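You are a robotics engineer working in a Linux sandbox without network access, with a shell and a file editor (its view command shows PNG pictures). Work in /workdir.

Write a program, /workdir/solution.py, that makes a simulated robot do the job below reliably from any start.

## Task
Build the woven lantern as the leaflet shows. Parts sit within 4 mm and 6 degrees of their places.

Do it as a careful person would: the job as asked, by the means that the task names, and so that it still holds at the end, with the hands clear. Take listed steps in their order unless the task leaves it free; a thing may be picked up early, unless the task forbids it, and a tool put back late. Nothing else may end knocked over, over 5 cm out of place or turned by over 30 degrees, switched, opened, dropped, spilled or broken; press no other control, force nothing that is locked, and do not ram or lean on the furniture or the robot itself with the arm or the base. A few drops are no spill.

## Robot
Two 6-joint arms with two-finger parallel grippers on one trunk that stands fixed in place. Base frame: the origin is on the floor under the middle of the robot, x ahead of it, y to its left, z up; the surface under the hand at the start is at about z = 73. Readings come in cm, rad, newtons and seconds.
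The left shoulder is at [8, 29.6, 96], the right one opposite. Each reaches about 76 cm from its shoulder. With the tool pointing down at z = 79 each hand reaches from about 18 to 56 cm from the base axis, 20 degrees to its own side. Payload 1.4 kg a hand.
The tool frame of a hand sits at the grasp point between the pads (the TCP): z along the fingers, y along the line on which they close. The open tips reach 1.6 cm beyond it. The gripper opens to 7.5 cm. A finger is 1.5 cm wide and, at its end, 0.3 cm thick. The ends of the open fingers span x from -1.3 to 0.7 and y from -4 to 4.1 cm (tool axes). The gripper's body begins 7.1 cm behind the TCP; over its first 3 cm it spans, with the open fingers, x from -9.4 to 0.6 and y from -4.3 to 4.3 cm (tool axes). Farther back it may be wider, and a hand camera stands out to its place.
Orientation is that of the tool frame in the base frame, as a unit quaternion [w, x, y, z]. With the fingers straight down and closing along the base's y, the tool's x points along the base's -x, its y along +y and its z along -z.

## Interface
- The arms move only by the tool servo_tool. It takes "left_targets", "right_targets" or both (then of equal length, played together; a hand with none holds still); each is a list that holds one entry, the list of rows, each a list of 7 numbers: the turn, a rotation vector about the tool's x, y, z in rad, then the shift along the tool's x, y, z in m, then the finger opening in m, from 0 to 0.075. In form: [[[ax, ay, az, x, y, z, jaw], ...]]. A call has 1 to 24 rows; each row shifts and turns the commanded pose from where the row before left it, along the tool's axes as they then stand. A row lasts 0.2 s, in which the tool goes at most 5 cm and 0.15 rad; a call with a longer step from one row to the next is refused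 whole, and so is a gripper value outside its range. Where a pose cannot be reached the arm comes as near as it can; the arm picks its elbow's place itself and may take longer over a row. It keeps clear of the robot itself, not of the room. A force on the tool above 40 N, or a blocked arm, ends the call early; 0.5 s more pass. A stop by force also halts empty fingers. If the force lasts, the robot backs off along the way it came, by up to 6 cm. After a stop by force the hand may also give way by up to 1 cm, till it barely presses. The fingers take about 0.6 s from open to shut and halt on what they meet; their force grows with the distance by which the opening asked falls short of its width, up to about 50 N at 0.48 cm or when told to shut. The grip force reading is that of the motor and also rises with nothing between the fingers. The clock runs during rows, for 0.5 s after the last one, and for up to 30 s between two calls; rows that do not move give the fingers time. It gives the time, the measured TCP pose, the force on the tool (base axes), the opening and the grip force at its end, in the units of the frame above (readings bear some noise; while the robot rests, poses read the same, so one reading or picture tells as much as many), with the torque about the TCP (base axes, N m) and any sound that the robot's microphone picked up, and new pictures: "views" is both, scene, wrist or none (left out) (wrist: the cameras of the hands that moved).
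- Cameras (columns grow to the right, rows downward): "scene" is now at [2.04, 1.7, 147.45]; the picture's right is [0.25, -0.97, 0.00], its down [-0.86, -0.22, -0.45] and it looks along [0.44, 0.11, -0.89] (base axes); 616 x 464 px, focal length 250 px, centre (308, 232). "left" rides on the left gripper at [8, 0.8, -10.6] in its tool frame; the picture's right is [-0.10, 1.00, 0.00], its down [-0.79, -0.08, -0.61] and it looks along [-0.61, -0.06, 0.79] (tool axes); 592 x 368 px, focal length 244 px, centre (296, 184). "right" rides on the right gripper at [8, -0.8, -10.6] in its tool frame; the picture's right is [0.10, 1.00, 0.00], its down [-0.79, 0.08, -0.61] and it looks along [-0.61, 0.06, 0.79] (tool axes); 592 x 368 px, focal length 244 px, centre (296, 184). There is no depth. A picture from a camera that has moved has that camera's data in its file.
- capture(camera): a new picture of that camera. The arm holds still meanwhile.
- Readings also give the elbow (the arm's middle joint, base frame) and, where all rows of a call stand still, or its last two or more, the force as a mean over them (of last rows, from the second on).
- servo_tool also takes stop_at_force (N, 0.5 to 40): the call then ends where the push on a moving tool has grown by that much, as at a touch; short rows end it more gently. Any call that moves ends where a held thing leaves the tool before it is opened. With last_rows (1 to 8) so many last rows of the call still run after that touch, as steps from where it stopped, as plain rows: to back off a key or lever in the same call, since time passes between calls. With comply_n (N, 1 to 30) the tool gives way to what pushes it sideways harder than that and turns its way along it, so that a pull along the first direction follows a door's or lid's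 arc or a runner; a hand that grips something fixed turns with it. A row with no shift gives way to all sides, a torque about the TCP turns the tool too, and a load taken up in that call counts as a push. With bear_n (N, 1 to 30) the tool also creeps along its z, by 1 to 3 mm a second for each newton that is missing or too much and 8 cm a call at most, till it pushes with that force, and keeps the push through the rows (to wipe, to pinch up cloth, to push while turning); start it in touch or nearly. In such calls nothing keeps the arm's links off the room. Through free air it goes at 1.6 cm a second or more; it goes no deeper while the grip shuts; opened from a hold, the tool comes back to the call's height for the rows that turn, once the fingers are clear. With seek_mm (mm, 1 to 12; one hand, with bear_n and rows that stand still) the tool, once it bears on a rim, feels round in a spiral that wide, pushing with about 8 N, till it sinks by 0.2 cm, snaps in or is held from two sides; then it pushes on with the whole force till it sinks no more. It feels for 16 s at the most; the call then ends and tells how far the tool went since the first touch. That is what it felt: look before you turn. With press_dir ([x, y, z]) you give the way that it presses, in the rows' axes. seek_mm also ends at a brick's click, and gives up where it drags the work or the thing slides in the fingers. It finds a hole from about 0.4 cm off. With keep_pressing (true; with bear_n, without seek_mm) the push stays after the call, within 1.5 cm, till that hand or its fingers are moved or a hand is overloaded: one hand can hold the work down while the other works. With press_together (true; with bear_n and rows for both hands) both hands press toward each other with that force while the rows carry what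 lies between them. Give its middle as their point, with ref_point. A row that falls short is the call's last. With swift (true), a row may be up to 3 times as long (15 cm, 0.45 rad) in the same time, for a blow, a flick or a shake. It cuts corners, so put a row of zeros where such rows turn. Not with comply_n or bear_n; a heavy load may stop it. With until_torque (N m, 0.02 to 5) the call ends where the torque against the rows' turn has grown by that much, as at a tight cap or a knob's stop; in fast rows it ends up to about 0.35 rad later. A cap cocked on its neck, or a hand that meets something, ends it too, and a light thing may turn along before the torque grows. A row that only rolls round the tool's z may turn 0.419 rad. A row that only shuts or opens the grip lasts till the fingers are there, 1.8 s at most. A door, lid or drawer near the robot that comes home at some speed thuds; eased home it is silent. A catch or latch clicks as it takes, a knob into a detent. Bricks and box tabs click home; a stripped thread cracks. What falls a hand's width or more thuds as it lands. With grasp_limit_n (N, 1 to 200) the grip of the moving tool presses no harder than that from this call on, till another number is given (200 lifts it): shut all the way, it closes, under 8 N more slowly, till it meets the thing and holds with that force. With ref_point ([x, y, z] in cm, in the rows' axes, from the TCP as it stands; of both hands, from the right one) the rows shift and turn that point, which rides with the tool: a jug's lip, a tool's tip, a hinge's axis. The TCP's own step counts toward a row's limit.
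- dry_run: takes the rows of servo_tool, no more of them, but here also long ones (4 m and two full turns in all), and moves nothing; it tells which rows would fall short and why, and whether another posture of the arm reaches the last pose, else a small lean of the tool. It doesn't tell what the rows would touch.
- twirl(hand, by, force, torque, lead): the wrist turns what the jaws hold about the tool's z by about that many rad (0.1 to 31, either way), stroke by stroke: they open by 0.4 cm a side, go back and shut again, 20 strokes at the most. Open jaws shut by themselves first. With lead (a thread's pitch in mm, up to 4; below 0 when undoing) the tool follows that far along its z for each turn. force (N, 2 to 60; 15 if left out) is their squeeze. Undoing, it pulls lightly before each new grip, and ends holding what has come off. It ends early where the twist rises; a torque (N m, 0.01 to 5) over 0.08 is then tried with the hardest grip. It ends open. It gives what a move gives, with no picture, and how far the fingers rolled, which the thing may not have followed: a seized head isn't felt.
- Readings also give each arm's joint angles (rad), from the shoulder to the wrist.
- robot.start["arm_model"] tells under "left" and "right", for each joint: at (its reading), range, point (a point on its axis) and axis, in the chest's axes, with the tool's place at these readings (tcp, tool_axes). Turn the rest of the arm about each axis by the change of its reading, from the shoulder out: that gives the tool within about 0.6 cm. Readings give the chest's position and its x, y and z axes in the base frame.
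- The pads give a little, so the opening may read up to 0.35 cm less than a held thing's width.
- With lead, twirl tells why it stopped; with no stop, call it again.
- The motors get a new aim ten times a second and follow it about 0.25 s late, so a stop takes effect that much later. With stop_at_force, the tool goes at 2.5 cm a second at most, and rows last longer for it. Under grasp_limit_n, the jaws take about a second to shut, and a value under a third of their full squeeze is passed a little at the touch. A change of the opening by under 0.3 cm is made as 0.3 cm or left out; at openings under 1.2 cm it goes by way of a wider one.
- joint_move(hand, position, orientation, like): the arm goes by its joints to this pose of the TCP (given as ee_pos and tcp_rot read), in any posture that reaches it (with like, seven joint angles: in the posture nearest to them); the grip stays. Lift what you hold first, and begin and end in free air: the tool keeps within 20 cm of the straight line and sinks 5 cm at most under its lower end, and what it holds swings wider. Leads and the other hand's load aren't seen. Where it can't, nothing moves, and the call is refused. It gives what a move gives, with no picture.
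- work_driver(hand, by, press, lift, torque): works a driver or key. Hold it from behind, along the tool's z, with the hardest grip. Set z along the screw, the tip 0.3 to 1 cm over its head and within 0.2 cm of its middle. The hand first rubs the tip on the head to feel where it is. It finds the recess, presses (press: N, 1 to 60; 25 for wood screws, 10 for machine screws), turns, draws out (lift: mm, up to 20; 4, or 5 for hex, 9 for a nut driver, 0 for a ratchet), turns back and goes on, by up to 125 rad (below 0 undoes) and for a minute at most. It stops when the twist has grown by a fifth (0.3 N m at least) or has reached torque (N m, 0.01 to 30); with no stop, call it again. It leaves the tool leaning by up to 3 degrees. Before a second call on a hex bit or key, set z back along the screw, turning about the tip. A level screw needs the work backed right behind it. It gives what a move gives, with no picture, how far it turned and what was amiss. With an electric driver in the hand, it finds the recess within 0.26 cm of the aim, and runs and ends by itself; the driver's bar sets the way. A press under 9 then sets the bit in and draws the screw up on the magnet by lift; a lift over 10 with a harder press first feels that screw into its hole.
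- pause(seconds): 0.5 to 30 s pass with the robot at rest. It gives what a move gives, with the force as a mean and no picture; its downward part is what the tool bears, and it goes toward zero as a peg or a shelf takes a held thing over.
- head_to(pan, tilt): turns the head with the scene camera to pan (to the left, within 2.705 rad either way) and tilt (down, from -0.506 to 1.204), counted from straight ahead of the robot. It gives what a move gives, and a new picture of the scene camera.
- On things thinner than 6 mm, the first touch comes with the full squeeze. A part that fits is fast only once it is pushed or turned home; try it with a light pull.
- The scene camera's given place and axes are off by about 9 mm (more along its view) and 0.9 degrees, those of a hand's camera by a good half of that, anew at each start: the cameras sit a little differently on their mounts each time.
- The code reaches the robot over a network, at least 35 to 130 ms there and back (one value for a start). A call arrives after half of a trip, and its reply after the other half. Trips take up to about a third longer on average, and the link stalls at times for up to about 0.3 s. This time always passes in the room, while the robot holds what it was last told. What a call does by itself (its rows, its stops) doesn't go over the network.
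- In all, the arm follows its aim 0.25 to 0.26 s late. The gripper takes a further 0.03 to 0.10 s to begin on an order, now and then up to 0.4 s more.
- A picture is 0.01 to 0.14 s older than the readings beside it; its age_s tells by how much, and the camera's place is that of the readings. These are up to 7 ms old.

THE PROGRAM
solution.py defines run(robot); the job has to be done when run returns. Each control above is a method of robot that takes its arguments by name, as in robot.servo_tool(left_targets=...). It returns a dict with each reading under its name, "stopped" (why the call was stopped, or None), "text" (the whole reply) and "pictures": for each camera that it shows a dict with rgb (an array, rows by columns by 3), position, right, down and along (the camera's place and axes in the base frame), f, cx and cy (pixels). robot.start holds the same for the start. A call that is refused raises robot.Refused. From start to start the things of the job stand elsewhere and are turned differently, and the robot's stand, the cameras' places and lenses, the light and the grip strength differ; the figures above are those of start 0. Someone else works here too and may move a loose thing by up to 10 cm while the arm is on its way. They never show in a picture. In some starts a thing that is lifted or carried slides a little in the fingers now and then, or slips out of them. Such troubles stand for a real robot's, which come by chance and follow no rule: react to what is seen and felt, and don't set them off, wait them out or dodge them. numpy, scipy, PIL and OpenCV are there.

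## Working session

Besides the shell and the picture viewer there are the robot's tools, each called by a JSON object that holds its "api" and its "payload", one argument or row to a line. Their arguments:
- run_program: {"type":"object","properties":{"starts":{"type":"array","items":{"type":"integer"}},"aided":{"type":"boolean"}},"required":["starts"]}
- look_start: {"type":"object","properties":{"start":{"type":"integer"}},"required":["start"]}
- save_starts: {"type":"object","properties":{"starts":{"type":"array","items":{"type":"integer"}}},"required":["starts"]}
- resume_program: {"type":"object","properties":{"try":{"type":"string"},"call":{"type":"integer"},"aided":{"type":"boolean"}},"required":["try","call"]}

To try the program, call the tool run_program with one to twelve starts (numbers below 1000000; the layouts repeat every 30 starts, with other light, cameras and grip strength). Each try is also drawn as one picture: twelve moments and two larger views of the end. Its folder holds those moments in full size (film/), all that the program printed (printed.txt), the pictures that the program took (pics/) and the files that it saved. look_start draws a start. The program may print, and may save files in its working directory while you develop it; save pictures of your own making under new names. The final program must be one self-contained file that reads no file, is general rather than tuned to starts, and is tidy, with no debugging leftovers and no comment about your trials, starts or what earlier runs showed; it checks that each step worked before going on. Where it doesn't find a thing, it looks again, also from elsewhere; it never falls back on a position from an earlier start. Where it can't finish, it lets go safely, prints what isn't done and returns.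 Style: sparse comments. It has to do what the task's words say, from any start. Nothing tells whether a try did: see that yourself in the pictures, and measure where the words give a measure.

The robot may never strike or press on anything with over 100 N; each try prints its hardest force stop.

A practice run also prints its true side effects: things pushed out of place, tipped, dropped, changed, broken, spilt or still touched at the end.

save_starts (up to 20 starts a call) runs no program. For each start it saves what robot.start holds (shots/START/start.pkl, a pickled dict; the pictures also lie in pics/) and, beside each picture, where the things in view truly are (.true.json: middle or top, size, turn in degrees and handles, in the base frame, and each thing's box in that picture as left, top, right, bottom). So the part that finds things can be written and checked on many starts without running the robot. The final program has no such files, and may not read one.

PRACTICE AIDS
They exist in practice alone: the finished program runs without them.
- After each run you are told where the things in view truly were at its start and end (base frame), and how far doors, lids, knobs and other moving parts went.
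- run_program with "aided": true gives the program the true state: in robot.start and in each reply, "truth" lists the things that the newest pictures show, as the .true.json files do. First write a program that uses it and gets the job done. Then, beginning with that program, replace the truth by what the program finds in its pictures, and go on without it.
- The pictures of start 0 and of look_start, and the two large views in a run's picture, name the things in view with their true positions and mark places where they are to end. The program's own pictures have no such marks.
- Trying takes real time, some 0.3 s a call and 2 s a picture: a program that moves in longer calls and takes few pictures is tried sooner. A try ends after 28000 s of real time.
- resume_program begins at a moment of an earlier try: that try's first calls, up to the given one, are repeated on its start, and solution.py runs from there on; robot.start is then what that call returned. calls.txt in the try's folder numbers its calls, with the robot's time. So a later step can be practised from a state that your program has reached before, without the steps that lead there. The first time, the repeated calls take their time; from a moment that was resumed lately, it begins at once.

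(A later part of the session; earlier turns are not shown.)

```bash
cd /workdir; cat build.py; cat src/x_log.py src/y_base.py src/z_probe.py; cat src/b_arm.py; ls runs/051_start312/pics/*.png | head -14 | xargs -n1 basename | tr '\n' ' '; sed -n 655,700p runs/051_start312/calls.txt | awk '{printf "%s:%.1f ",$1,$2-p; p=$2}'
```

```text
# build.py final | dev [TRY CALL] [extra.py]
import glob,sys,re
src=''.join(open(f).read() for f in sorted(glob.glob('/workdir/src/[a-w]_*.py')))
a=sys.argv[1:]
if a[0]=='final': src=re.sub(r'(?m)^ *self\.note\(.*\n','',src)
else:
    ex=[x for x in a[1:] if x.endswith('.py')]; a=[x for x in a if x not in ex]
    src+='RESUME=%r\n'%((a[1],int(a[2])) if len(a)>1 else None,)+''.join(open('/workdir/src/'+f).read() for f in ['x_log.py','y_base.py']+ex)
open('/workdir/solution.py','w').write(src.rstrip()+'\n')
import pickle, traceback
np.set_printoptions(suppress=True,precision=2,linewidth=170)
OUT=[]
def log(*a):
    if not OUT: OUT.append(open('out.txt','w'))
    print(*a,file=OUT[0]); OUT[0].flush()
class Spy:
    def __init__(s,robot): s.r=robot; s.start=robot.start; s.Refused=robot.Refused; s.L=[robot.start]
    def __getattr__(s,n):
        def call(**k):
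            r=getattr(s.r,n)(**k); s.L.append(r)
            extra=[l for l in r['text'].split('\n') if l and not l.startswith(('left_','right_','chest','head','time','left joints','right joints','Picture','pictures','taken'))]
            if extra or r.get('stopped'): log('  #',len(s.L)-1,n,r.get('stopped'),[e[:200] for e in extra])
            return r
        return call
    def n(s): return len(s.L)-1
    def truth(s,name):
        for r in s.L[::-1]:
            t=[t for t in r.get('truth') or [] if name in t['name']]
            if t: return t
    def save(s): pickle.dump(s.L,open('log.pkl','wb'))
import os
final_run=run
def note(s,*a): log(s.robot.n(),*a)
Job.note=Hand.note=note
_attempt=Job.attempt
def attempt(s,step,*args):
    n=s.robot.n()
    if s.skip and step.__name__ in('get_bearings',) or step.__name__=='add_candle' and 'candle' in s.placed or s.skip and step.__name__=='add_ring' and args[0] in s.placed: return
    d={k:v for k,v in s.__dict__.items() if k not in('robot','solids','left','right','hands','skip')}
    for h in s.hands: d[h.side]={k:v for k,v in h.__dict__.items() if k not in('robot','solids','other','reply','as_read')}; d[h.side]['arm']=h.arm.__dict__
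    STATES[n]=pickle.dumps(d); log(n,'STEP',step.__name__,*[a for a in args if isinstance(a,str)])
    return _attempt(s,step,*args)
Job.attempt=attempt; Job.skip=False; STATES={}
_init=Job.__init__
def init(s,robot):
    if RESUME:
        old=pickle.load(open('/workdir/runs/%s/log.pkl'%RESUME[0],'rb'))[:RESUME[1]+1]; now=robot.start; robot.start=old[0]; robot.L=old
        _init(s,robot); STATES.update({k:v for k,v in pickle.load(open('/workdir/runs/%s/states.pkl'%RESUME[0],'rb')).items() if k<=RESUME[1]})
        d=pickle.loads(STATES[RESUME[1]])
        for h in s.hands:
            e=d.pop(h.side); h.arm.__dict__.update(e.pop('arm')); h.__dict__.update(e); h.take(now)
        s.__dict__.update(d); s.skip=True; s.furnish()
    else: _init(s,robot)
Job.__init__=init
def run(robot):
    robot=Spy(robot)
    try: final_run(robot)
    except Exception: log(traceback.format_exc()); print('EXC')
    robot.save(); pickle.dump(STATES,open('states.pkl','wb'))
def run(robot):
    h=Hand(robot,'left',{}); rng=np.random.default_rng(1); out=[]; T0=h.T
    while len(out)<330:
        k=len(out)%3
        if k<2: p=np.array([31,rng.uniform(-8,62),rng.uniform(76,86) if k else rng.uniform(76,100)]); d=-20*X
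        else:
            a=rng.uniform(-1.3,1.3); p=np.array([6,29.6,rng.uniform(78,104)])+30*level(a); d=-22*level(a)
        R=attitude(h.arm.bearing(p+0.6*d)+rng.uniform(-1.7,1.7),rng.uniform(-0.7,0.8)); jaw=rng.choice([0.5,3,6.2,7.5])
        A,B=pose(p,R),pose(p+d,R)
        q=h.arm.ik(A)
        if q is None or h.arm.ik(pose(p+0.5*d,R),q) is None or h.from_body(q,*h.arm.balls(q,hand_balls(jaw)))<3: continue
        M=pose([34,p[1]/2+12,92],R)
        rows=[[*map(float,offset(pose(),inv(a)@b)*[1,1,1,.01,.01,.01]),jaw/100] for a,b in ((T0,M),(M,A),(A,B))]
        try: t=robot.dry_run(left_targets=[rows])['text']
        except robot.Refused as e: t='REF '+str(e)
        out.append((A,d,jaw,t))
    pickle.dump((robot.start,out),open('probe.pkl','wb'))
JOINTS = [0, 1, 3, 4, 5, 6]
LEVER = np.array([45, 45, 35, 25, 25, 12.0])
FINGER_Z = np.array([-5.8, -4.5, -3, -2, -1.2, -0.5, 0.5, 1.2, 1.6])
FINGER_THICK = np.array([2.3, 1.97, 1.35, 0.92, 0.62, 0.51, 0.33, 0.2, 0.2])
FINGER_BACK = np.array([-9.4, -6.9, -4.9, -3.8, -3.1, -2.6, -1.6, -0.9, -0.7])
FINGER_FRONT = 0.66


def hand_balls(gap):
    """Balls (x, y, z, radius) in the tool frame that fill the gripper."""
    balls = []
    for z in (1.35, 0.8, 0.2, -0.5, -1.3, -2.2, -3.2, -4.2, -5.2):
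        thick = np.interp(z, FINGER_Z, FINGER_THICK)
        r = max(thick / 2, 0.17)
        for x in line(FINGER_FRONT - r, np.interp(z, FINGER_Z, FINGER_BACK) + r, max(0.7, 2 * r)):
            balls += [(x, s * (gap / 2 + r), z, r) for s in (-1, 1)]
    wide = max(4.3, gap / 2 + 2.3) - 1
    balls += [(x, y, z, 1) for x in line(-8.4, -0.4, 2.1) for y in line(-wide, wide, 2.3) for z in (-6.8, -8.6)]
    balls += [(-4.4, 0, z, 3.1) for z in (-12, -15, -18)]
    balls += [(x, 0, z, 1.2) for x, z in ((0, -13), (2.5, -13), (5, -12.6))]
    return np.array(balls + [(7.9, y, -12.3, 1.9) for y in (-0.6, 0.6)])


def swept_balls(gap):
    """Balls round the space between the fingers, which they sweep as they open."""
    edge = (0, 1.1), (-1.2, 0.2), (-2.3, -0.9), (-3.6, -2.2), (-5.2, -3.6), (0.2, -0.5), (0.2, -2.1), (0.2, -3.7)
    return np.array([(x, y, z, 0.4) for x, z in edge for y in line(-gap / 2, gap / 2, 2)[1:-1]]).reshape(-1, 4)


class Arm:
    """Kinematics of one arm. Its angles q are true ones: the readings plus the calibrated errors."""

    def __init__(self, start, side):
        model, chest = start["arm_model"][side], np.array(start["chest position"])
        self.at, self.range = np.array(model["at"])[JOINTS], np.array(model["range"])[JOINTS]
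        self.range[2, 0] = 0.29  # just short of the stretched elbow
        self.point, self.axis = np.array(model["point"])[JOINTS] + chest, unit(np.array(model["axis"])[JOINTS])
        self.tool0 = pose(model["tcp"] + chest, turn(turn_of(np.array(model["tool_axes"]).T)))
        self.cross = np.cross(np.eye(3), self.axis[:, None])
        self.zero, self.sag, self.shift = np.zeros(6), np.zeros(6), np.zeros(3)

    def links(self, q):
        a = (np.asarray(q) - self.at)[..., None, None]
        L = np.zeros(a.shape[:-2] + (4, 4))
        R = np.eye(3) + np.sin(a) * self.cross + (1 - np.cos(a)) * (self.cross @ self.cross)
        L[..., :3, :3], L[..., :3, 3], L[..., 3, 3] = R, self.point - np.einsum("...ij,...j", R, self.point), 1
        L[..., 0, :3, 3] += self.shift
        for i in range(1, 6):
            L[..., i, :, :] = L[..., i - 1, :, :] @ L[..., i, :, :]
        return L

    def fk(self, q):
        return self.links(q)[..., 5, :, :] @ self.tool0

    def skeleton(self, q):
        L = self.links(q)
        R = L[..., :3, :3]
        points = np.einsum("...ij,...j", R, self.point) + L[..., :3, 3]
        return L[..., 5, :, :] @ self.tool0, points, np.einsum("...ij,...j", R, self.axis)

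    def weight(self, q):
        """Gravity's torque on each joint in N m."""
        T, P, A = self.skeleton(q)
        masses = (P[2], 1.2, 2), (P[3], 1.0, 3), (P[4], 0.5, 4), (apply(T, [-4.4, 0, -11]), 0.9, 6)
        return sum(0.098 * m * np.sum(np.cross(Z, c - P) * A, 1) * (np.arange(6) < n) for c, m, n in masses)

    def true_angles(self, read):
        return read + self.zero + self.sag * self.weight(read)

    def read_angles(self, q):
        return q - self.zero - self.sag * self.weight(q - self.zero)

    def bearing(self, p):
        return heading(np.asarray(p)[:2] - self.point[0, :2])

    def distance(self, T):
        return np.linalg.norm(T[:3, 3] - self.point[0])

    def ik(self, goal, q=None, spare=0.06):
        """Angles that give the pose and keep `spare` from the joints' ends, or None."""
        if q is None:
            q = np.array([self.axis[0, 2] * self.bearing(goal[:3, 3]), 0.4, 1.5, 0.9, np.pi / 2, 0])
        low, high = (self.range + self.zero[:, None] + [spare, -spare]).T
        low[2] += 2 * spare
        for _ in range(40):
            T, P, A = self.skeleton(q)
            e = offset(T, goal) * [20, 20, 20, 1, 1, 1]
            if np.abs(e).max() < 0.005:
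                return q
            J = np.r_[20 * A.T, np.cross(A, T[:3, 3] - P).T]
            dq = np.linalg.solve(J.T @ J + 0.3 * np.eye(6), J.T @ e)
            q, before = np.clip(q + dq * min(1, 0.5 / np.abs(dq).max()), low, high), q
            if np.abs(q - before).max() < 1e-5:
                break
        return None

    def balls(self, q, tool_balls):
        """Centres and radii of balls that fill the forearm, the wrist and what rides on the tool."""
        T, P, A = self.skeleton(q)
        elbow, wrist, bend = P[..., 2, :], P[..., 3, :], P[..., 4, :]
        out = A[..., 4, :]
        limb = [(elbow + u * (wrist - elbow), 4.8 - 1.3 * u) for u in np.linspace(0, 1, 6)]
        limb += [(bend, 3.6), (bend + 3 * out, 3.6), ((bend + wrist) / 2, 3.6), (bend - 4 * out, 3.2)]
        centres = np.stack([c for c, _ in limb], -2)
        return np.concatenate([centres, apply(T, tool_balls[:, :3])], -2), np.r_[[r for _, r in limb], tool_balls[:, 3]]


000_left.png 000_right.png 000_scene.png 007_scene.png 008_left.png 010_left.png 011_left.png 013_left.png 014_left.png 016_left.png 020_right.png 022_right.png 024_right.png 025_right.png 655:1233.3 656:0.8 657:1.4 658:0.7 659:0.8 660:0.8 661:1.0 662:1.0 663:3.9 664:1.4 665:0.7 666:0.8 667:0.8 668:1.8 669:0.8 670:0.7 671:0.8 672:0.8 673:1.0 674:6.3 675:2.4 676:5.8 677:2.8 678:1.4 679:0.7 680:0.8 681:0.8 682:0.8 683:1.4 684:0.7 685:0.8 686:0.8 687:0.8 688:0.8 689:0.9 690:3.0 691:1.4 692:0.8 693:0.8 694:0.7 695:1.4 696:0.8 697:0.8 698:0.8 699:0.7 700:1.0 
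```

```bash
cd /workdir; cmp solution.py old/solution_051.py && echo same; ls runs | tail -20; cat ends2.py; python3 ends2.py ends051.png $(cd runs; ls -d 051_*); ls -la ends051.png
```

```text
same
048_start257
048_start258
048_start259
048_start260
048_start264
048_start266
049_start211
050_start211
051_start301
051_start304
051_start309
051_start312
051_start313
051_start316
051_start317
051_start318
051_start319
051_start323
051_start324
051_start329
import sys,cv2,glob,numpy as np
ims=[]
for r in sys.argv[2:]:
    f=cv2.imread(sorted(glob.glob(f'runs/{r}/film/11_*'))[0])
    h,w=f.shape[:2]
    a=cv2.resize(f[int(h*.2):int(h*.8),int(w*.25):int(w*.75)],None,fx=400/(w*.5),fy=400/(w*.5),interpolation=cv2.INTER_CUBIC)
    cv2.putText(a,r,(5,20),0,0.6,(0,0,255),2)
    ims.append(a)
while len(ims)%4: ims.append(np.zeros_like(ims[0]))
cv2.imwrite(sys.argv[1],np.vstack([np.hstack(ims[i:i+4]) for i in range(0,len(ims),4)]))
-rw-r--r-- 1 agent agent 1712183 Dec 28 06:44 ends051.png
```

```bash
cd /workdir; cat src/g_ribs.py
```

```text
def top_grip(slant, point=(-0.2, 0, 0.3), depth=1.1):
    """A rib's pose in the frame of a tool that holds it by its top, its tip slanted toward the camera."""
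    R = attitude(0, slant).T
    return pose(point - (RIB_LEN - depth) * R[:, 2], R)


class Ribs:
    """The steps that carry the ribs from the rack to the foot. Only the left hand plants them."""

    def racked(self, slot):
        return pose(apply(self.rack, RACK_HOLES[slot] - RACK_DEPTH * Z))

    def planted(self, hole, more=0.04):
        """The pose of a rib that stands in this hole of the foot, and leans by more than the hole does."""
        out = self.foot[:3, :3] @ around(8)[hole]
        R = turn((LEAN + more) * np.cross(out, Z) - self.holes.get(hole, 0) / RIB_LEN * out)
        return pose(self.foot[:3, 3] + HOLE_CIRCLE * out, R) @ pose(-HOLE_DEPTH * Z)

    def top_grips(self, hand):
        """Grips on a rib's top, the best first. The left hand has to see the rib's tip and reach the next hole."""
        if hand is self.right:
            return [top_grip(slant) for slant in np.radians([30, 38, 22, 46])]
        camera = View(self.robot.start["pictures"]["left"], hand.mount)
        grips = [top_grip(slant) for slant in np.radians(np.arange(25, 10, -0.5))]
        grips = [min(grips, key=lambda held: abs(camera.pixel(held[:3, 3])[1] - row)) for row in (36, 27, 20)]
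        seat = self.planted(self.next_hole()) @ pose(Z, turn(hand.arm.bearing(self.foot[:3, 3]) * Z))
        return [held for held in grips if hand.arm.ik(seat @ inv(held), spare=0.18) is not None] or grips[-1:]

    def next_hole(self):
        return max(set(range(8)) - set(self.holes), key=lambda hole: self.left.arm.distance(self.planted(hole)))

    def draw_plan(self, hand, slot, rib):
        """The poses above, on and after the grip of a rib in the rack, with that grip; and their clearance."""
        bearing, options = hand.arm.bearing(rib[:3, 3]), []
        steps = pose(3.3 * Z, turn(-0.04 * Y)), pose(), pose(3.8 * Z, turn(-0.045 * Y))
        for rank, held in enumerate(self.top_grips(hand)):
            for yaw in np.radians([0, 12, -12, 25, -25, 40, -40]):
                poses = [rib @ pose(R=turn((bearing + yaw) * Z)) @ step @ inv(held) for step in steps]
                options.append((0.6 * abs(yaw) + 0.15 * rank, poses, (*poses, held)))
        return hand.choose(options, 1.2, [("rack", slot), "arm"], 2.8)

    def add_rib(self):
        if len(self.holes) == 8:
            return
        if not self.left.holds and not self.right.holds:
            self.fetch_rib()
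        if self.left.holds and not self.good_grip:
            self.hand_over(self.left)
        if self.right.holds:
            self.hand_over(self.right)
        self.plant_rib(self.next_hole())

    def fetch_rib(self):
        if len(self.slots) + len(self.holes) < 8 and self.fetch_stray(6 if self.slots else None):
            return
        self.slots = self.slots or set(range(8))
        self.furnish()
        for least, hand in itertools.product((0.7, 0.3), self.hands):
            for slot in sorted(self.slots, key=lambda slot: hand.arm.distance(self.racked(slot))):
                if self.draw_plan(hand, slot, self.racked(slot))[1] > least and self.draw_rib(hand, slot):
                    return
        raise Trouble("no rib is to be found in reach")

    def draw_rib(self, hand, slot):
        """Draws the rib from this slot of the rack, if there is one."""
        self.ready(hand)
        first = self.draw_plan(hand, slot, self.racked(slot))[0]
        if first is None:
            return False
        hand.go(first[0], jaw=2.8, rest=1, picture=True)
        rib, sure = find_standing_rib(hand.view(), self.racked(slot))
        self.note("rack", hand.side, slot, apply(rib, RIB_LEN * Z) - self.racked(slot)[:3, 3], sure)
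        if sure > 0.9:
            _, grip, lifted, held = self.draw_plan(hand, slot, rib)[0] or first
            self.grasp_rib(hand, grip, held)
            hand.glide(lifted, step=1.2)
        self.slots.remove(slot)
        self.furnish()
        return sure > 0.9

    def grasp_rib(self, hand, grip, held, lying=False):
        hand.glide(shifted(grip, lying * Z), step=1.5)
        hand.settle(shifted(grip, lying * Z), 0.15)
        if lying:
            hand.nudge(np.r_[0, 0, 0, -1.3 * Z], step=0.5)
        hand.seize(0, 1)
        hand.hold("rib", shifted(held, (inv(hand.T) @ grip)[:3, 3] * [1, 0, 1]))
        self.good_grip = not lying

    def fetch_stray(self, looks):
        """Searches the table for a rib that has fallen, and picks it up."""
        rack_sides = [(x, y, z, 0.7) for x in (-4.4, 4.4) for y in range(-9, 10) for z in (0, -1.5, -3)]
        ribs = [*map(self.racked, self.slots), *map(self.planted, self.holes)]
        standing = np.vstack([moved(rack_sides, self.rack), *map(rib_balls, ribs)])
        for view, spot in itertools.islice(self.table_views(standing), looks):
            score, ends = search_lying_rib(view, spot, 18)
            near = ends.mean(0)
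            self.note("stray?", spot[:2], round(score, 2), near[:2])
            if score <= 0.36:
                continue
            for hand in sorted(self.hands, key=lambda hand: hand.arm.distance(pose(near))):
                self.ready(hand)
                sides = (0.7, 0.3, 18), (-0.7, 0.3, 18), (0, -0.2, 18)
                views = [hand.view(standing) for side in sides if self.look_at(hand, near, *side)]
                rib, sure = find_lying_rib(views, near) if len(views) > 1 else (None, 0)
                plan, room = hand.choose(self.stray_options(rib) if sure > 0.35 else [], 1, ["table", "arm"], 2.4)
                self.note("stray", hand.side, round(sure, 2), round(room, 2), rib is not None and apply(rib, [0 * Z, RIB_LEN * Z]).ravel())
                if room > 0.1:
                    grip, held, way_out = plan
                    hand.go(shifted(grip, 5 * Z), jaw=2.4)
                    self.grasp_rib(hand, grip, held, lying=True)
                    hand.glide(shifted(grip, way_out + 0.4 * Z), step=1)
                    hand.rise(5 * Z)
                    return True
        return False

    def stray_options(self, rib):
        """Grips from above on a fallen rib, each with the shift along it that draws it from under the planted ones."""
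        middle, heights = apply(rib, RIB_LEN / 2 * Z), np.arange(2, 18, 0.5)[:, None, None] * Z
        ways = list(itertools.product((3, 5.5, 8), (0, 0.35, -0.35, 0.7, -0.7), (1, -1), (0, 0.35, -0.35)))
        cage = [self.solids["table"], *(self.solids["rib", hole] for hole in self.holes)]
        for up in (rib[:3, 2], -rib[:3, 2]):
            swept = line(middle - RIB_LEN / 2 * up, middle + RIB_LEN / 2 * up, 0.5) + heights
            pull = next((d for d in range(0, 18, 2) if min(solid(swept + d * up).min() for solid in cage) > RIB_R), 18)
            for depth, tilt, flip, spin in ways:
                side = flip * unit(np.cross(Z, up))
                held = top_grip(flip * (np.pi / 2 + tilt), (0, 0, 1.1 + 0.8 * abs(tilt)), depth)
                grip = pose(middle - RIB_LEN / 2 * up, np.c_[np.cross(side, up), side, up] @ turn(spin * Z)) @ inv(held)
                poses = [shifted(grip, d * up + height * Z) for d in {0, pull / 2, pull} for height in (1, 5)]
                yield 0.03 * (depth + pull) + 0.4 * abs(tilt) + abs(spin), poses, (grip, held, pull * up)

    def meeting(self, giver):
        """How a rib is held out to the other hand: the giver's pose, the taker's poses and the taker's grip."""
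        taker, best = giver.other, (0, None)
        held, across = self.top_grips(taker)[0], np.sign(taker.arm.point[0, 1])
        spins = [pose(R=turn(angle * Z)) for angle in np.radians(np.arange(0, 360, 20))]
        ways = list(itertools.product((0, 0.4, -0.4), (0, 0.4, -0.4), (34, 40)))
        for swing, rise, x in np.roll(ways, -giver.retries, 0):
            up = np.cos(rise) * level(across * (np.pi / 2 + swing)) + np.sin(rise) * Z
            rib = upright([x, 0, 107] - RIB_LEN / 2 * up, [x, 0, 107] + RIB_LEN / 2 * up)
            offers = [rib @ spin @ pose(RIB_LEN * Z, turn(np.pi * X)) @ inv(giver.held) for spin in spins]
            offer, room = giver.choose([(0, [T, T @ pose(-4 * Z)], T) for T in offers], 4, ["arm"])
            if room > best[0]:
                steps = [(pose(7 * Z, turn(s * 0.6 * Z)), pose(3.5 * Z), pose()) for s in (-1, 1)]
                takes = [[rib @ spin @ step @ inv(held) for step in some] for spin in spins for some in steps]
                take, also = taker.choose([(0, poses, poses) for poses in takes], 4, ["arm"], 2.8)
                best = max(best, (min(room, also), (offer, take, held)), key=lambda option: option[0])
                if best[0] > 2.5:
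                    break
        if best[1] is None:
            raise Trouble("the hands cannot meet")
        return best[1]

    def hand_over(self, giver):
        taker = giver.other
        if not taker.calibrated:
            self.ready(taker)
        self.ready(giver)
        offer, (aside, before, grip), held = self.meeting(giver)
        giver.go(offer, rest=1)
        rib = giver.T @ inv(offer) @ grip @ held
        taker.go(aside, jaw=2.8, rest=1, picture=True)
        views = [taker.view()]
        taker.glide(before, step=2.5, rest=1, picture=True)
        seen, sure = find_offered_rib(views + [taker.view()], rib)
        self.note("offer", giver.side, apply(seen, RIB_LEN * Z) - apply(rib, RIB_LEN * Z), offset(rib, seen)[:3], sure)
        if sure < 0.6:
            raise Trouble("the rib that is held out is not to be seen")
        self.grasp_rib(taker, seen @ pose(-0.5 * Z) @ inv(held), held)
        giver.let_go(2.8)
        giver.rise(-4 * giver.T[:3, 2])
        giver.park()

    def hole_options(self, hole):
        """Ways to plant a rib: it hovers with its tip beside the hole, so that the camera sees both."""
        hand, seat = self.left, self.planted(hole, -0.01)
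        mouth, bearing = apply(seat, HOLE_DEPTH * Z), hand.arm.bearing(seat[:3, 3])
        others = [solid for name, solid in self.solids.items() if name[0] == "rib" or name == "ring"]
        for yaw in np.radians(np.arange(-60, 61, 10)):
            R = seat[:3, :3] @ turn((bearing + yaw) * Z)
            eye = (pose(mouth, R) @ inv(hand.held) @ hand.mount)[:3, 3]
            sight = (eye - mouth) / ((eye - mouth) @ R[:, 2])
            for side, back in itertools.product((1, -1), (0, 0.06)):
                beside = 1.35 * side * R[:, 1]
                tip = mouth + 1.3 * sight + beside
                hover = upright(tip, mouth + 1.3 * sight + R @ [-back * RIB_LEN, 0, RIB_LEN], R)
                lines = np.vstack([line(end + sight, eye, 0.5) for end in (mouth, tip)])
                hidden = any(solid(lines).min() < 0.55 for solid in others)
                poses = [T @ inv(hand.held) for T in (hover, pose(mouth, R @ turn(-back * Y)), pose(seat[:3, 3], R))]
                yield 0.5 * abs(yaw) + 3 * back + hidden, poses, (poses[0], R, back, sight, beside * [1, 1, 0])

    def plant_rib(self, hole):
        hand = self.left
        self.ready(hand)
        expected, early, felt, depth = apply(self.planted(hole), HOLE_DEPTH * Z), 0, False, 0
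        for attempt in range(6):
            choice, room = hand.choose(self.hole_options(hole), 0.7, ["foot", "table"], 1.4, NO_BALLS)
            if room < -0.3:
                break
            hover, R, back, sight, beside = choice
            if attempt:
                hand.glide(hover, step=1, rest=1, picture=True)
            else:
                hand.go(hover, margin=1.5, rest=1, picture=True)
            held, sure, slide = find_held_rib(hand.own_view(), hand.held)
            hand.hold("rib", held)
            mouth, quality = find_hole(hand.view(), expected)
            self.note("over", hole, round(room, 2), mouth - expected, round(quality, 2), held[:3, 3], apply(held, RIB_LEN * Z), round(sure, 2), round(slide, 2))
            if quality < 0.4 or np.linalg.norm(mouth - expected) > 0.7:
                raise Trouble("a hole of the foot is not in its place")
            if sure < 0.25:
                break
            inward = unit(np.cross(Z, R[:, 2]))

            def lower(aim):
                """Lowers the tip along the camera's line of sight, then along the hole."""
                def at(height):
                    tip, deep = aim + height * R[:, 2] + max(height, -0.15) * (sight - R[:, 2]), np.clip(-height, 0, 1)
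                    return pose(tip, turn(0.03 * deep * inward) @ R @ turn(back * (deep - 1) * Y)) @ inv(held)
                return self.insert(at, aim, R[:, 2], 2.3), at(1)

            if not felt and (depth > 0.3 or not abs(slide) < 0.75):
                # The rib's reach is in doubt: a touch on the foot beside the hole tells it.
                early = np.fmax(slide, 0)
                depth, above = lower(mouth + beside + early * sight)
                hand.glide(shifted(above, -depth * sight), step=0.7)
                early, felt = early - depth, True
                self.note("felt", early)
                if abs(early) > 1.4:
                    break
            depth, above = lower(mouth + early * sight + 0.05 * max(attempt - 1, 0) * level(2.4 * attempt))
            if depth > (0.85 if felt else 1.15):
                return self.release_rib(hole, mouth - expected)
            hand.glide(above, step=0.7)
            early -= np.clip(depth + 0.1, -0.5, 0.3) * (depth < 0.3)
        self.good_grip = False
        raise Trouble("a rib does not go into its hole")

    def insert(self, at, mouth, up, deepest):
        """Lowers the load in short steps along at(height) until it is held up; returns how deep it has got."""
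        hand, tip = self.left, self.left.held[:3, 3]
        hand.glide(at(1.15), step=1)
        height = asked = (apply(hand.T, tip) - mouth) @ up
        waits = 0
        while hand.force @ up < (3.2 if height < 0.6 else 5.5) and height - asked < 0.8 and height > -deepest:
            aside = np.linalg.norm(apply(at(height), tip) - apply(hand.T, tip))
            wait = height > 0.1 and aside > 0.1 + 0.12 * height and waits < 7
            step = 0 if wait else 0.35 if height > 0.7 else 0.25
            gain = 0.6 if height > -0.3 else 0.3
            hand.nudge(offset(at(height), at(height - step)) + gain * hand.correction(at(height), tip))
            height, asked, waits = (apply(hand.T, tip) - mouth) @ up, asked - step, waits + wait
            self.note("   in", round(asked, 2), round(height, 2), apply(hand.T, tip) - apply(at(height), tip), round(hand.force @ up, 1))
        hand.ease()
        return -height

    def release_rib(self, hole, error):
        """Leans the planted rib straight toward the middle, lets it go and sees that it stands."""
        hand, goal = self.left, shifted(self.planted(hole, 0.03), error)
        top, up = apply(hand.held, RIB_LEN * Z), goal[:3, 2]
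        for _ in range(5):
            amiss = np.cross(up, np.cross(apply(goal, RIB_LEN * Z) - apply(hand.T, top), up))
            self.note("   top", amiss)
            if np.linalg.norm(amiss) < 0.14:
                break
            hand.nudge(0.7 * np.r_[np.cross(up, amiss) / RIB_LEN, amiss])
        hand.let_go(1.6)
        hand.rise(3.4 * up)
        self.holes[hole] = 0
        self.furnish()
        if set(self.holes) - set(self.count_ribs()):
            raise Trouble("a rib does not stand in its hole")

    def count_ribs(self):
        """Sees which holes hold a rib and how far each has slid sideways; returns their tops."""
        view = self.apex_view()
        holes = np.arange(8) if STACK[0] in self.placed else covered_holes(view, self.foot)
        tops = find_rib_tops(view, self.foot, holes, self.holes)
        P = np.reshape(list(tops.values()), (-1, 3)) - self.foot[:3, 3]
        outs = around(8)[list(tops)] @ self.foot[:3, :3].T
        misfit = lambda c: np.r_[np.sum((P - c) * outs, 1) - c[2], 0.3 * (c - 2.7 * Z)]
        middle = least_squares(misfit, 2.7 * Z, loss="soft_l1", f_scale=0.05).x
        self.holes = dict(zip(tops, np.sum((P - middle) * np.cross(Z, outs), 1)))
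        self.note("count", list(self.holes), np.array(list(self.holes.values())))
        self.furnish()
        return tops

    def true_ribs(self):
        """Sets those ribs right that have slid sideways in their holes."""
        more, pushed = np.zeros((8, 3)), {}
        for allowed in (0.25, 0.3, 0.35, 0.4, 0.42, 0.45, 0.5, 0.5, np.inf):
            tops = self.count_ribs()
            if len(tops) < 8:
                raise Trouble("not all ribs stand in the foot")
            for hole, side in pushed.items():
                more[hole, side] += np.clip(side * self.holes[hole], -0.3, 0.3)
            sides = {hole: int(np.sign(slid)) for hole, slid in self.holes.items() if abs(slid) > allowed}
            pushed = {hole: side for hole, side in sides.items() if self.straighten(hole, side, tops, more[hole, side])}
            if not pushed:
                return

    def straighten(self, hole, side, tops, more):
        """Pushes a rib's top to its place with one finger, which slips in beside it from within the circle."""
        hand, beside, options = self.left, (hole + side) % 8, []
        place = tops[hole] - self.holes[hole] * np.cross(Z, self.foot[:3, :3] @ around(8)[hole])
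        across = unit(tops[beside] - tops[hole])
        out = side * np.cross(across, Z)
        between = (tops[hole] + tops[beside]) / 2 - 0.12 * across
        end = place + (RIB_R - more) * across - 0.45 * out
        way = between - 1.9 * out + 2.5 * Z, between - 1.9 * out, between - 0.45 * out, end
        for facing, tilt, lean, y in itertools.product((out, -out), (0.35, 0.15, 0.55, 0), (0, 0.2, -0.2), (3.75, -4)):
            R = turn(lean * out) @ attitude(heading(facing), tilt)
            pad = np.array([-0.2, y * np.sign(R[:, 1] @ across), 0.85])
            poses = [pose(point - R @ pad, R) for point in way]
            cost = 0.5 * abs(tilt - 0.35) + abs(lean) + 0.05 * (y < 0) - 0.1 * facing @ level(hand.arm.bearing(end))
            options.append((cost, poses, (poses, pad)))
        choice, room = hand.choose(options, 0.5, [("rib", other) for other in self.holes], 7.5, NO_BALLS)
        self.note("straighten", hole, side, round(more, 2), round(room, 2))
        if room < 0.1:
            return False
        (above, inside, slipped_in, pushed), pad = choice
        hand.go(above, margin=1.5, jaw=7.5)
        hand.glide(inside, step=1)
        hand.settle(inside, 0.1, pad)
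        hand.glide(slipped_in, step=0.4)
        hand.shove(pushed, pad, -across)
        hand.glide(shifted(pushed, 0.45 * across), step=0.5)
        hand.rise(2.5 * Z)
        tops[hole], self.holes[hole] = place, 0
        self.furnish()
        return True
```

View /workdir/ends051.png

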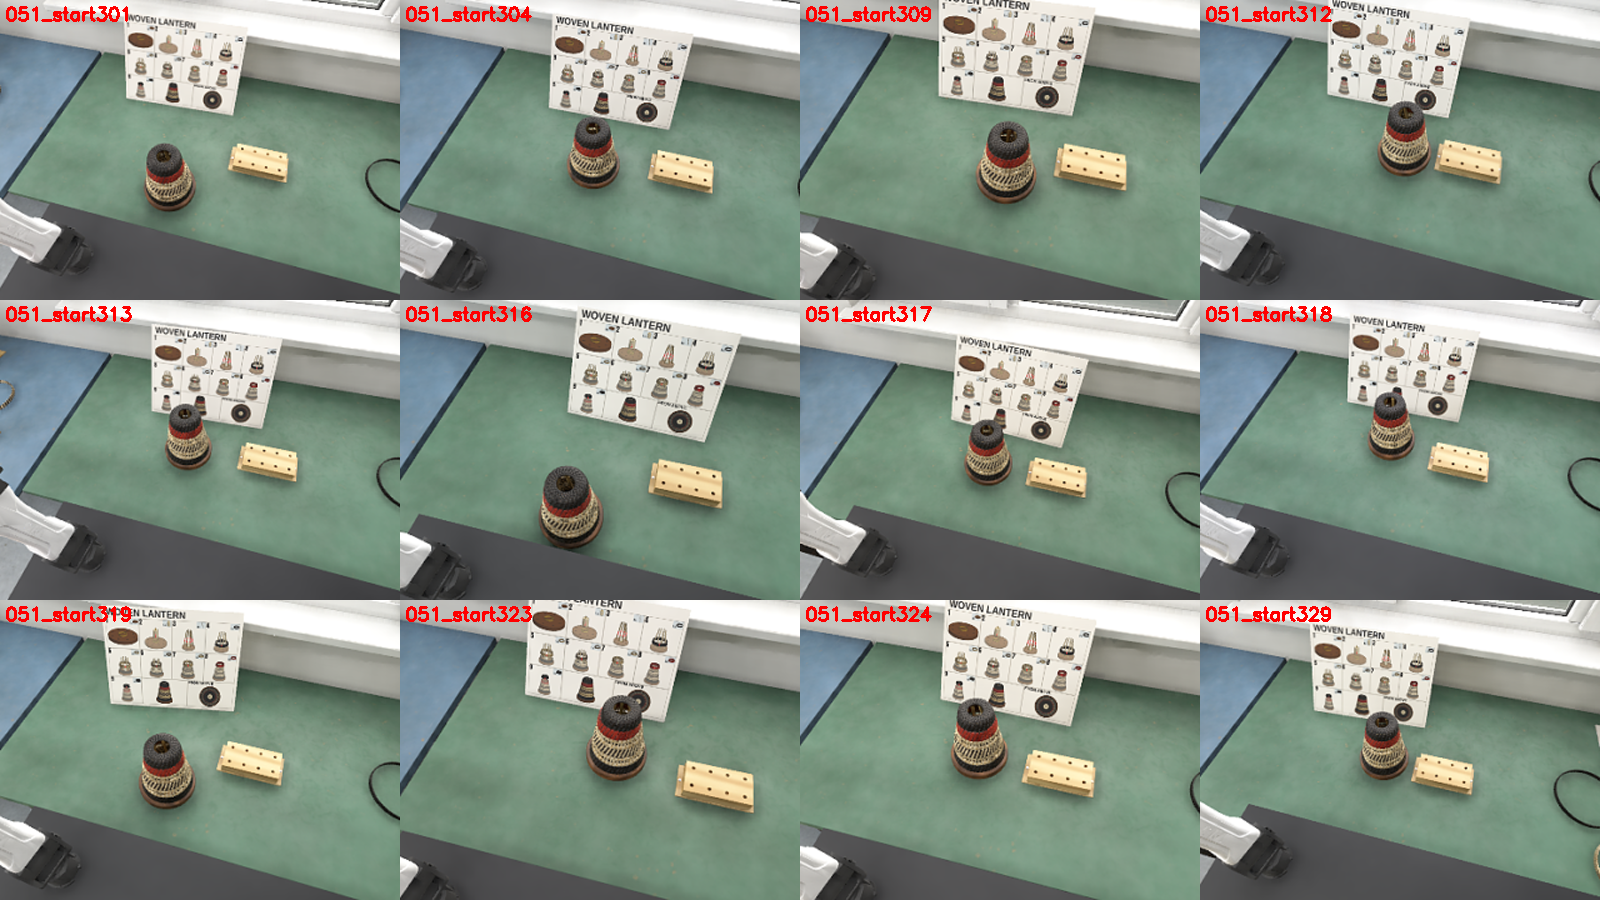

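```bash
cd /workdir; cat src/i_job.py; cat build.py; ls src; tail -130 runs/051_start312/calls.txt | cut -c1-160 | head -5; wc -l runs/051_start312/calls.txt; ls runs/051_start312/pics | tail -40
```

```text
class Job(Sighting, Ribs, Parts):
    def __init__(self, robot):
        self.robot = robot
        self.solids = {"things": box(pose([60, 0, 80]), [45, 70, 12]), "leaflet": box(pose([70, 20, 85]), [15, 40, 15])}
        self.hands = self.left, self.right = Hand(robot, "left", self.solids), Hand(robot, "right", self.solids)
        self.left.other, self.right.other = self.right, self.left
        self.at, self.slots, self.holes, self.placed = {}, set(range(8)), {}, []
        self.good_grip, self.troubles = True, 0

    def build(self):
        self.attempt(self.get_bearings)
        self.attempt(self.add_candle)
        while len(self.holes) < 8:
            self.attempt(self.add_rib)
        for name in STACK[:-1]:
            self.attempt(self.add_ring, name)
        self.attempt(self.true_ribs)
        self.attempt(self.add_ring, "crown")

    def attempt(self, step, *args):
        for retries in itertools.count():
            self.left.retries = self.right.retries = retries
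            try:
                if retries:
                    self.recover()
                return step(*args)
            except Exception as trouble:
                self.note("TROUBLE", step.__name__, repr(trouble), '' if isinstance(trouble, Trouble) else __import__('traceback').format_exc())
                self.troubles += 1
                if retries == 5 or self.troubles > 30:
                    raise Trouble(str(trouble)) from None
                print(f"Trying again: {trouble}.")

    def recover(self):
        """Backs off, and finds out anew where everything is."""
        for hand in self.hands:
            hand.rise(4 * Z)
        if self.left.calibrated:
            for hand in self.hands:
                if hand.holds in SHAPES:
                    self.set_down(hand)
            if self.left.holds:
                self.hand_over(self.left)
            self.survey()
            self.refind_foot()

    def withdraw(self):
        for hand in self.hands:
            try:
                hand.rise(4 * Z)
                if hand.holds:
                    (self.lay_down_rib if hand.holds == "rib" else self.set_down)(hand)
                hand.park()
            except Exception as trouble:
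                print(f"The {hand.side} hand could not be drawn back: {trouble}.")


def run(robot):
    job = Job(robot)
    try:
        job.build()
        askew = sum(abs(slid) > 0.55 for slid in job.holes.values())
        print(f"Not finished: all parts are on, but {askew} ribs stand askew." if askew else "The lantern is built.")
    except Trouble as trouble:
        missing = ", ".join(name for name in ["candle"] + STACK if name not in job.placed) or "none"
        print(f"Not finished: {trouble}. Ribs missing: {8 - len(job.holes)}; parts missing: {missing}.")
    job.withdraw()
# build.py final | dev [TRY CALL] [extra.py]
import glob,sys,re
src=''.join(open(f).read() for f in sorted(glob.glob('/workdir/src/[a-w]_*.py')))
a=sys.argv[1:]
if a[0]=='final': src=re.sub(r'(?m)^ *self\.note\(.*\n','',src)
else:
    ex=[x for x in a[1:] if x.endswith('.py')]; a=[x for x in a if x not in ex]
    src+='RESUME=%r\n'%((a[1],int(a[2])) if len(a)>1 else None,)+''.join(open('/workdir/src/'+f).read() for f in ['x_log.py','y_base.py']+ex)
open('/workdir/solution.py','w').write(src.rstrip()+'\n')
a_geom.py
b_arm.py
c_view.py
c_view2.py
c_view3.py
c_view4.py
d_room.py
e_hand.py
f_calib.py
g_ribs.py
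h_parts.py
i_job.py
x_log.py
y_base.py
z_apex.py
z_drop.py
z_probe.py
z_slip.py
717 1326.1 s servo_tool
718 1326.9 s servo_tool
719 1327.7 s servo_tool
720 1328.6 s servo_tool
721 1329.4 s servo_tool
846 runs/051_start312/calls.txt
589_left.json
589_left.png
596_left.json
596_left.png
597_left.json
597_left.png
598_left.json
598_left.png
682_left.json
682_left.png
731_left.json
731_left.png
771_left.json
771_left.png
798_left.json
798_left.png
825_left.json
825_left.png
839_left.json
839_left.png
856_left.json
856_left.png
871_left.json
871_left.png
872_left.json
872_left.png
873_left.json
873_left.png
879_left.json
879_left.png
880_left.json
880_left.png
890_left.json
890_left.png
891_left.json
891_left.png
900_left.json
900_left.png
901_left.json
901_left.png
```

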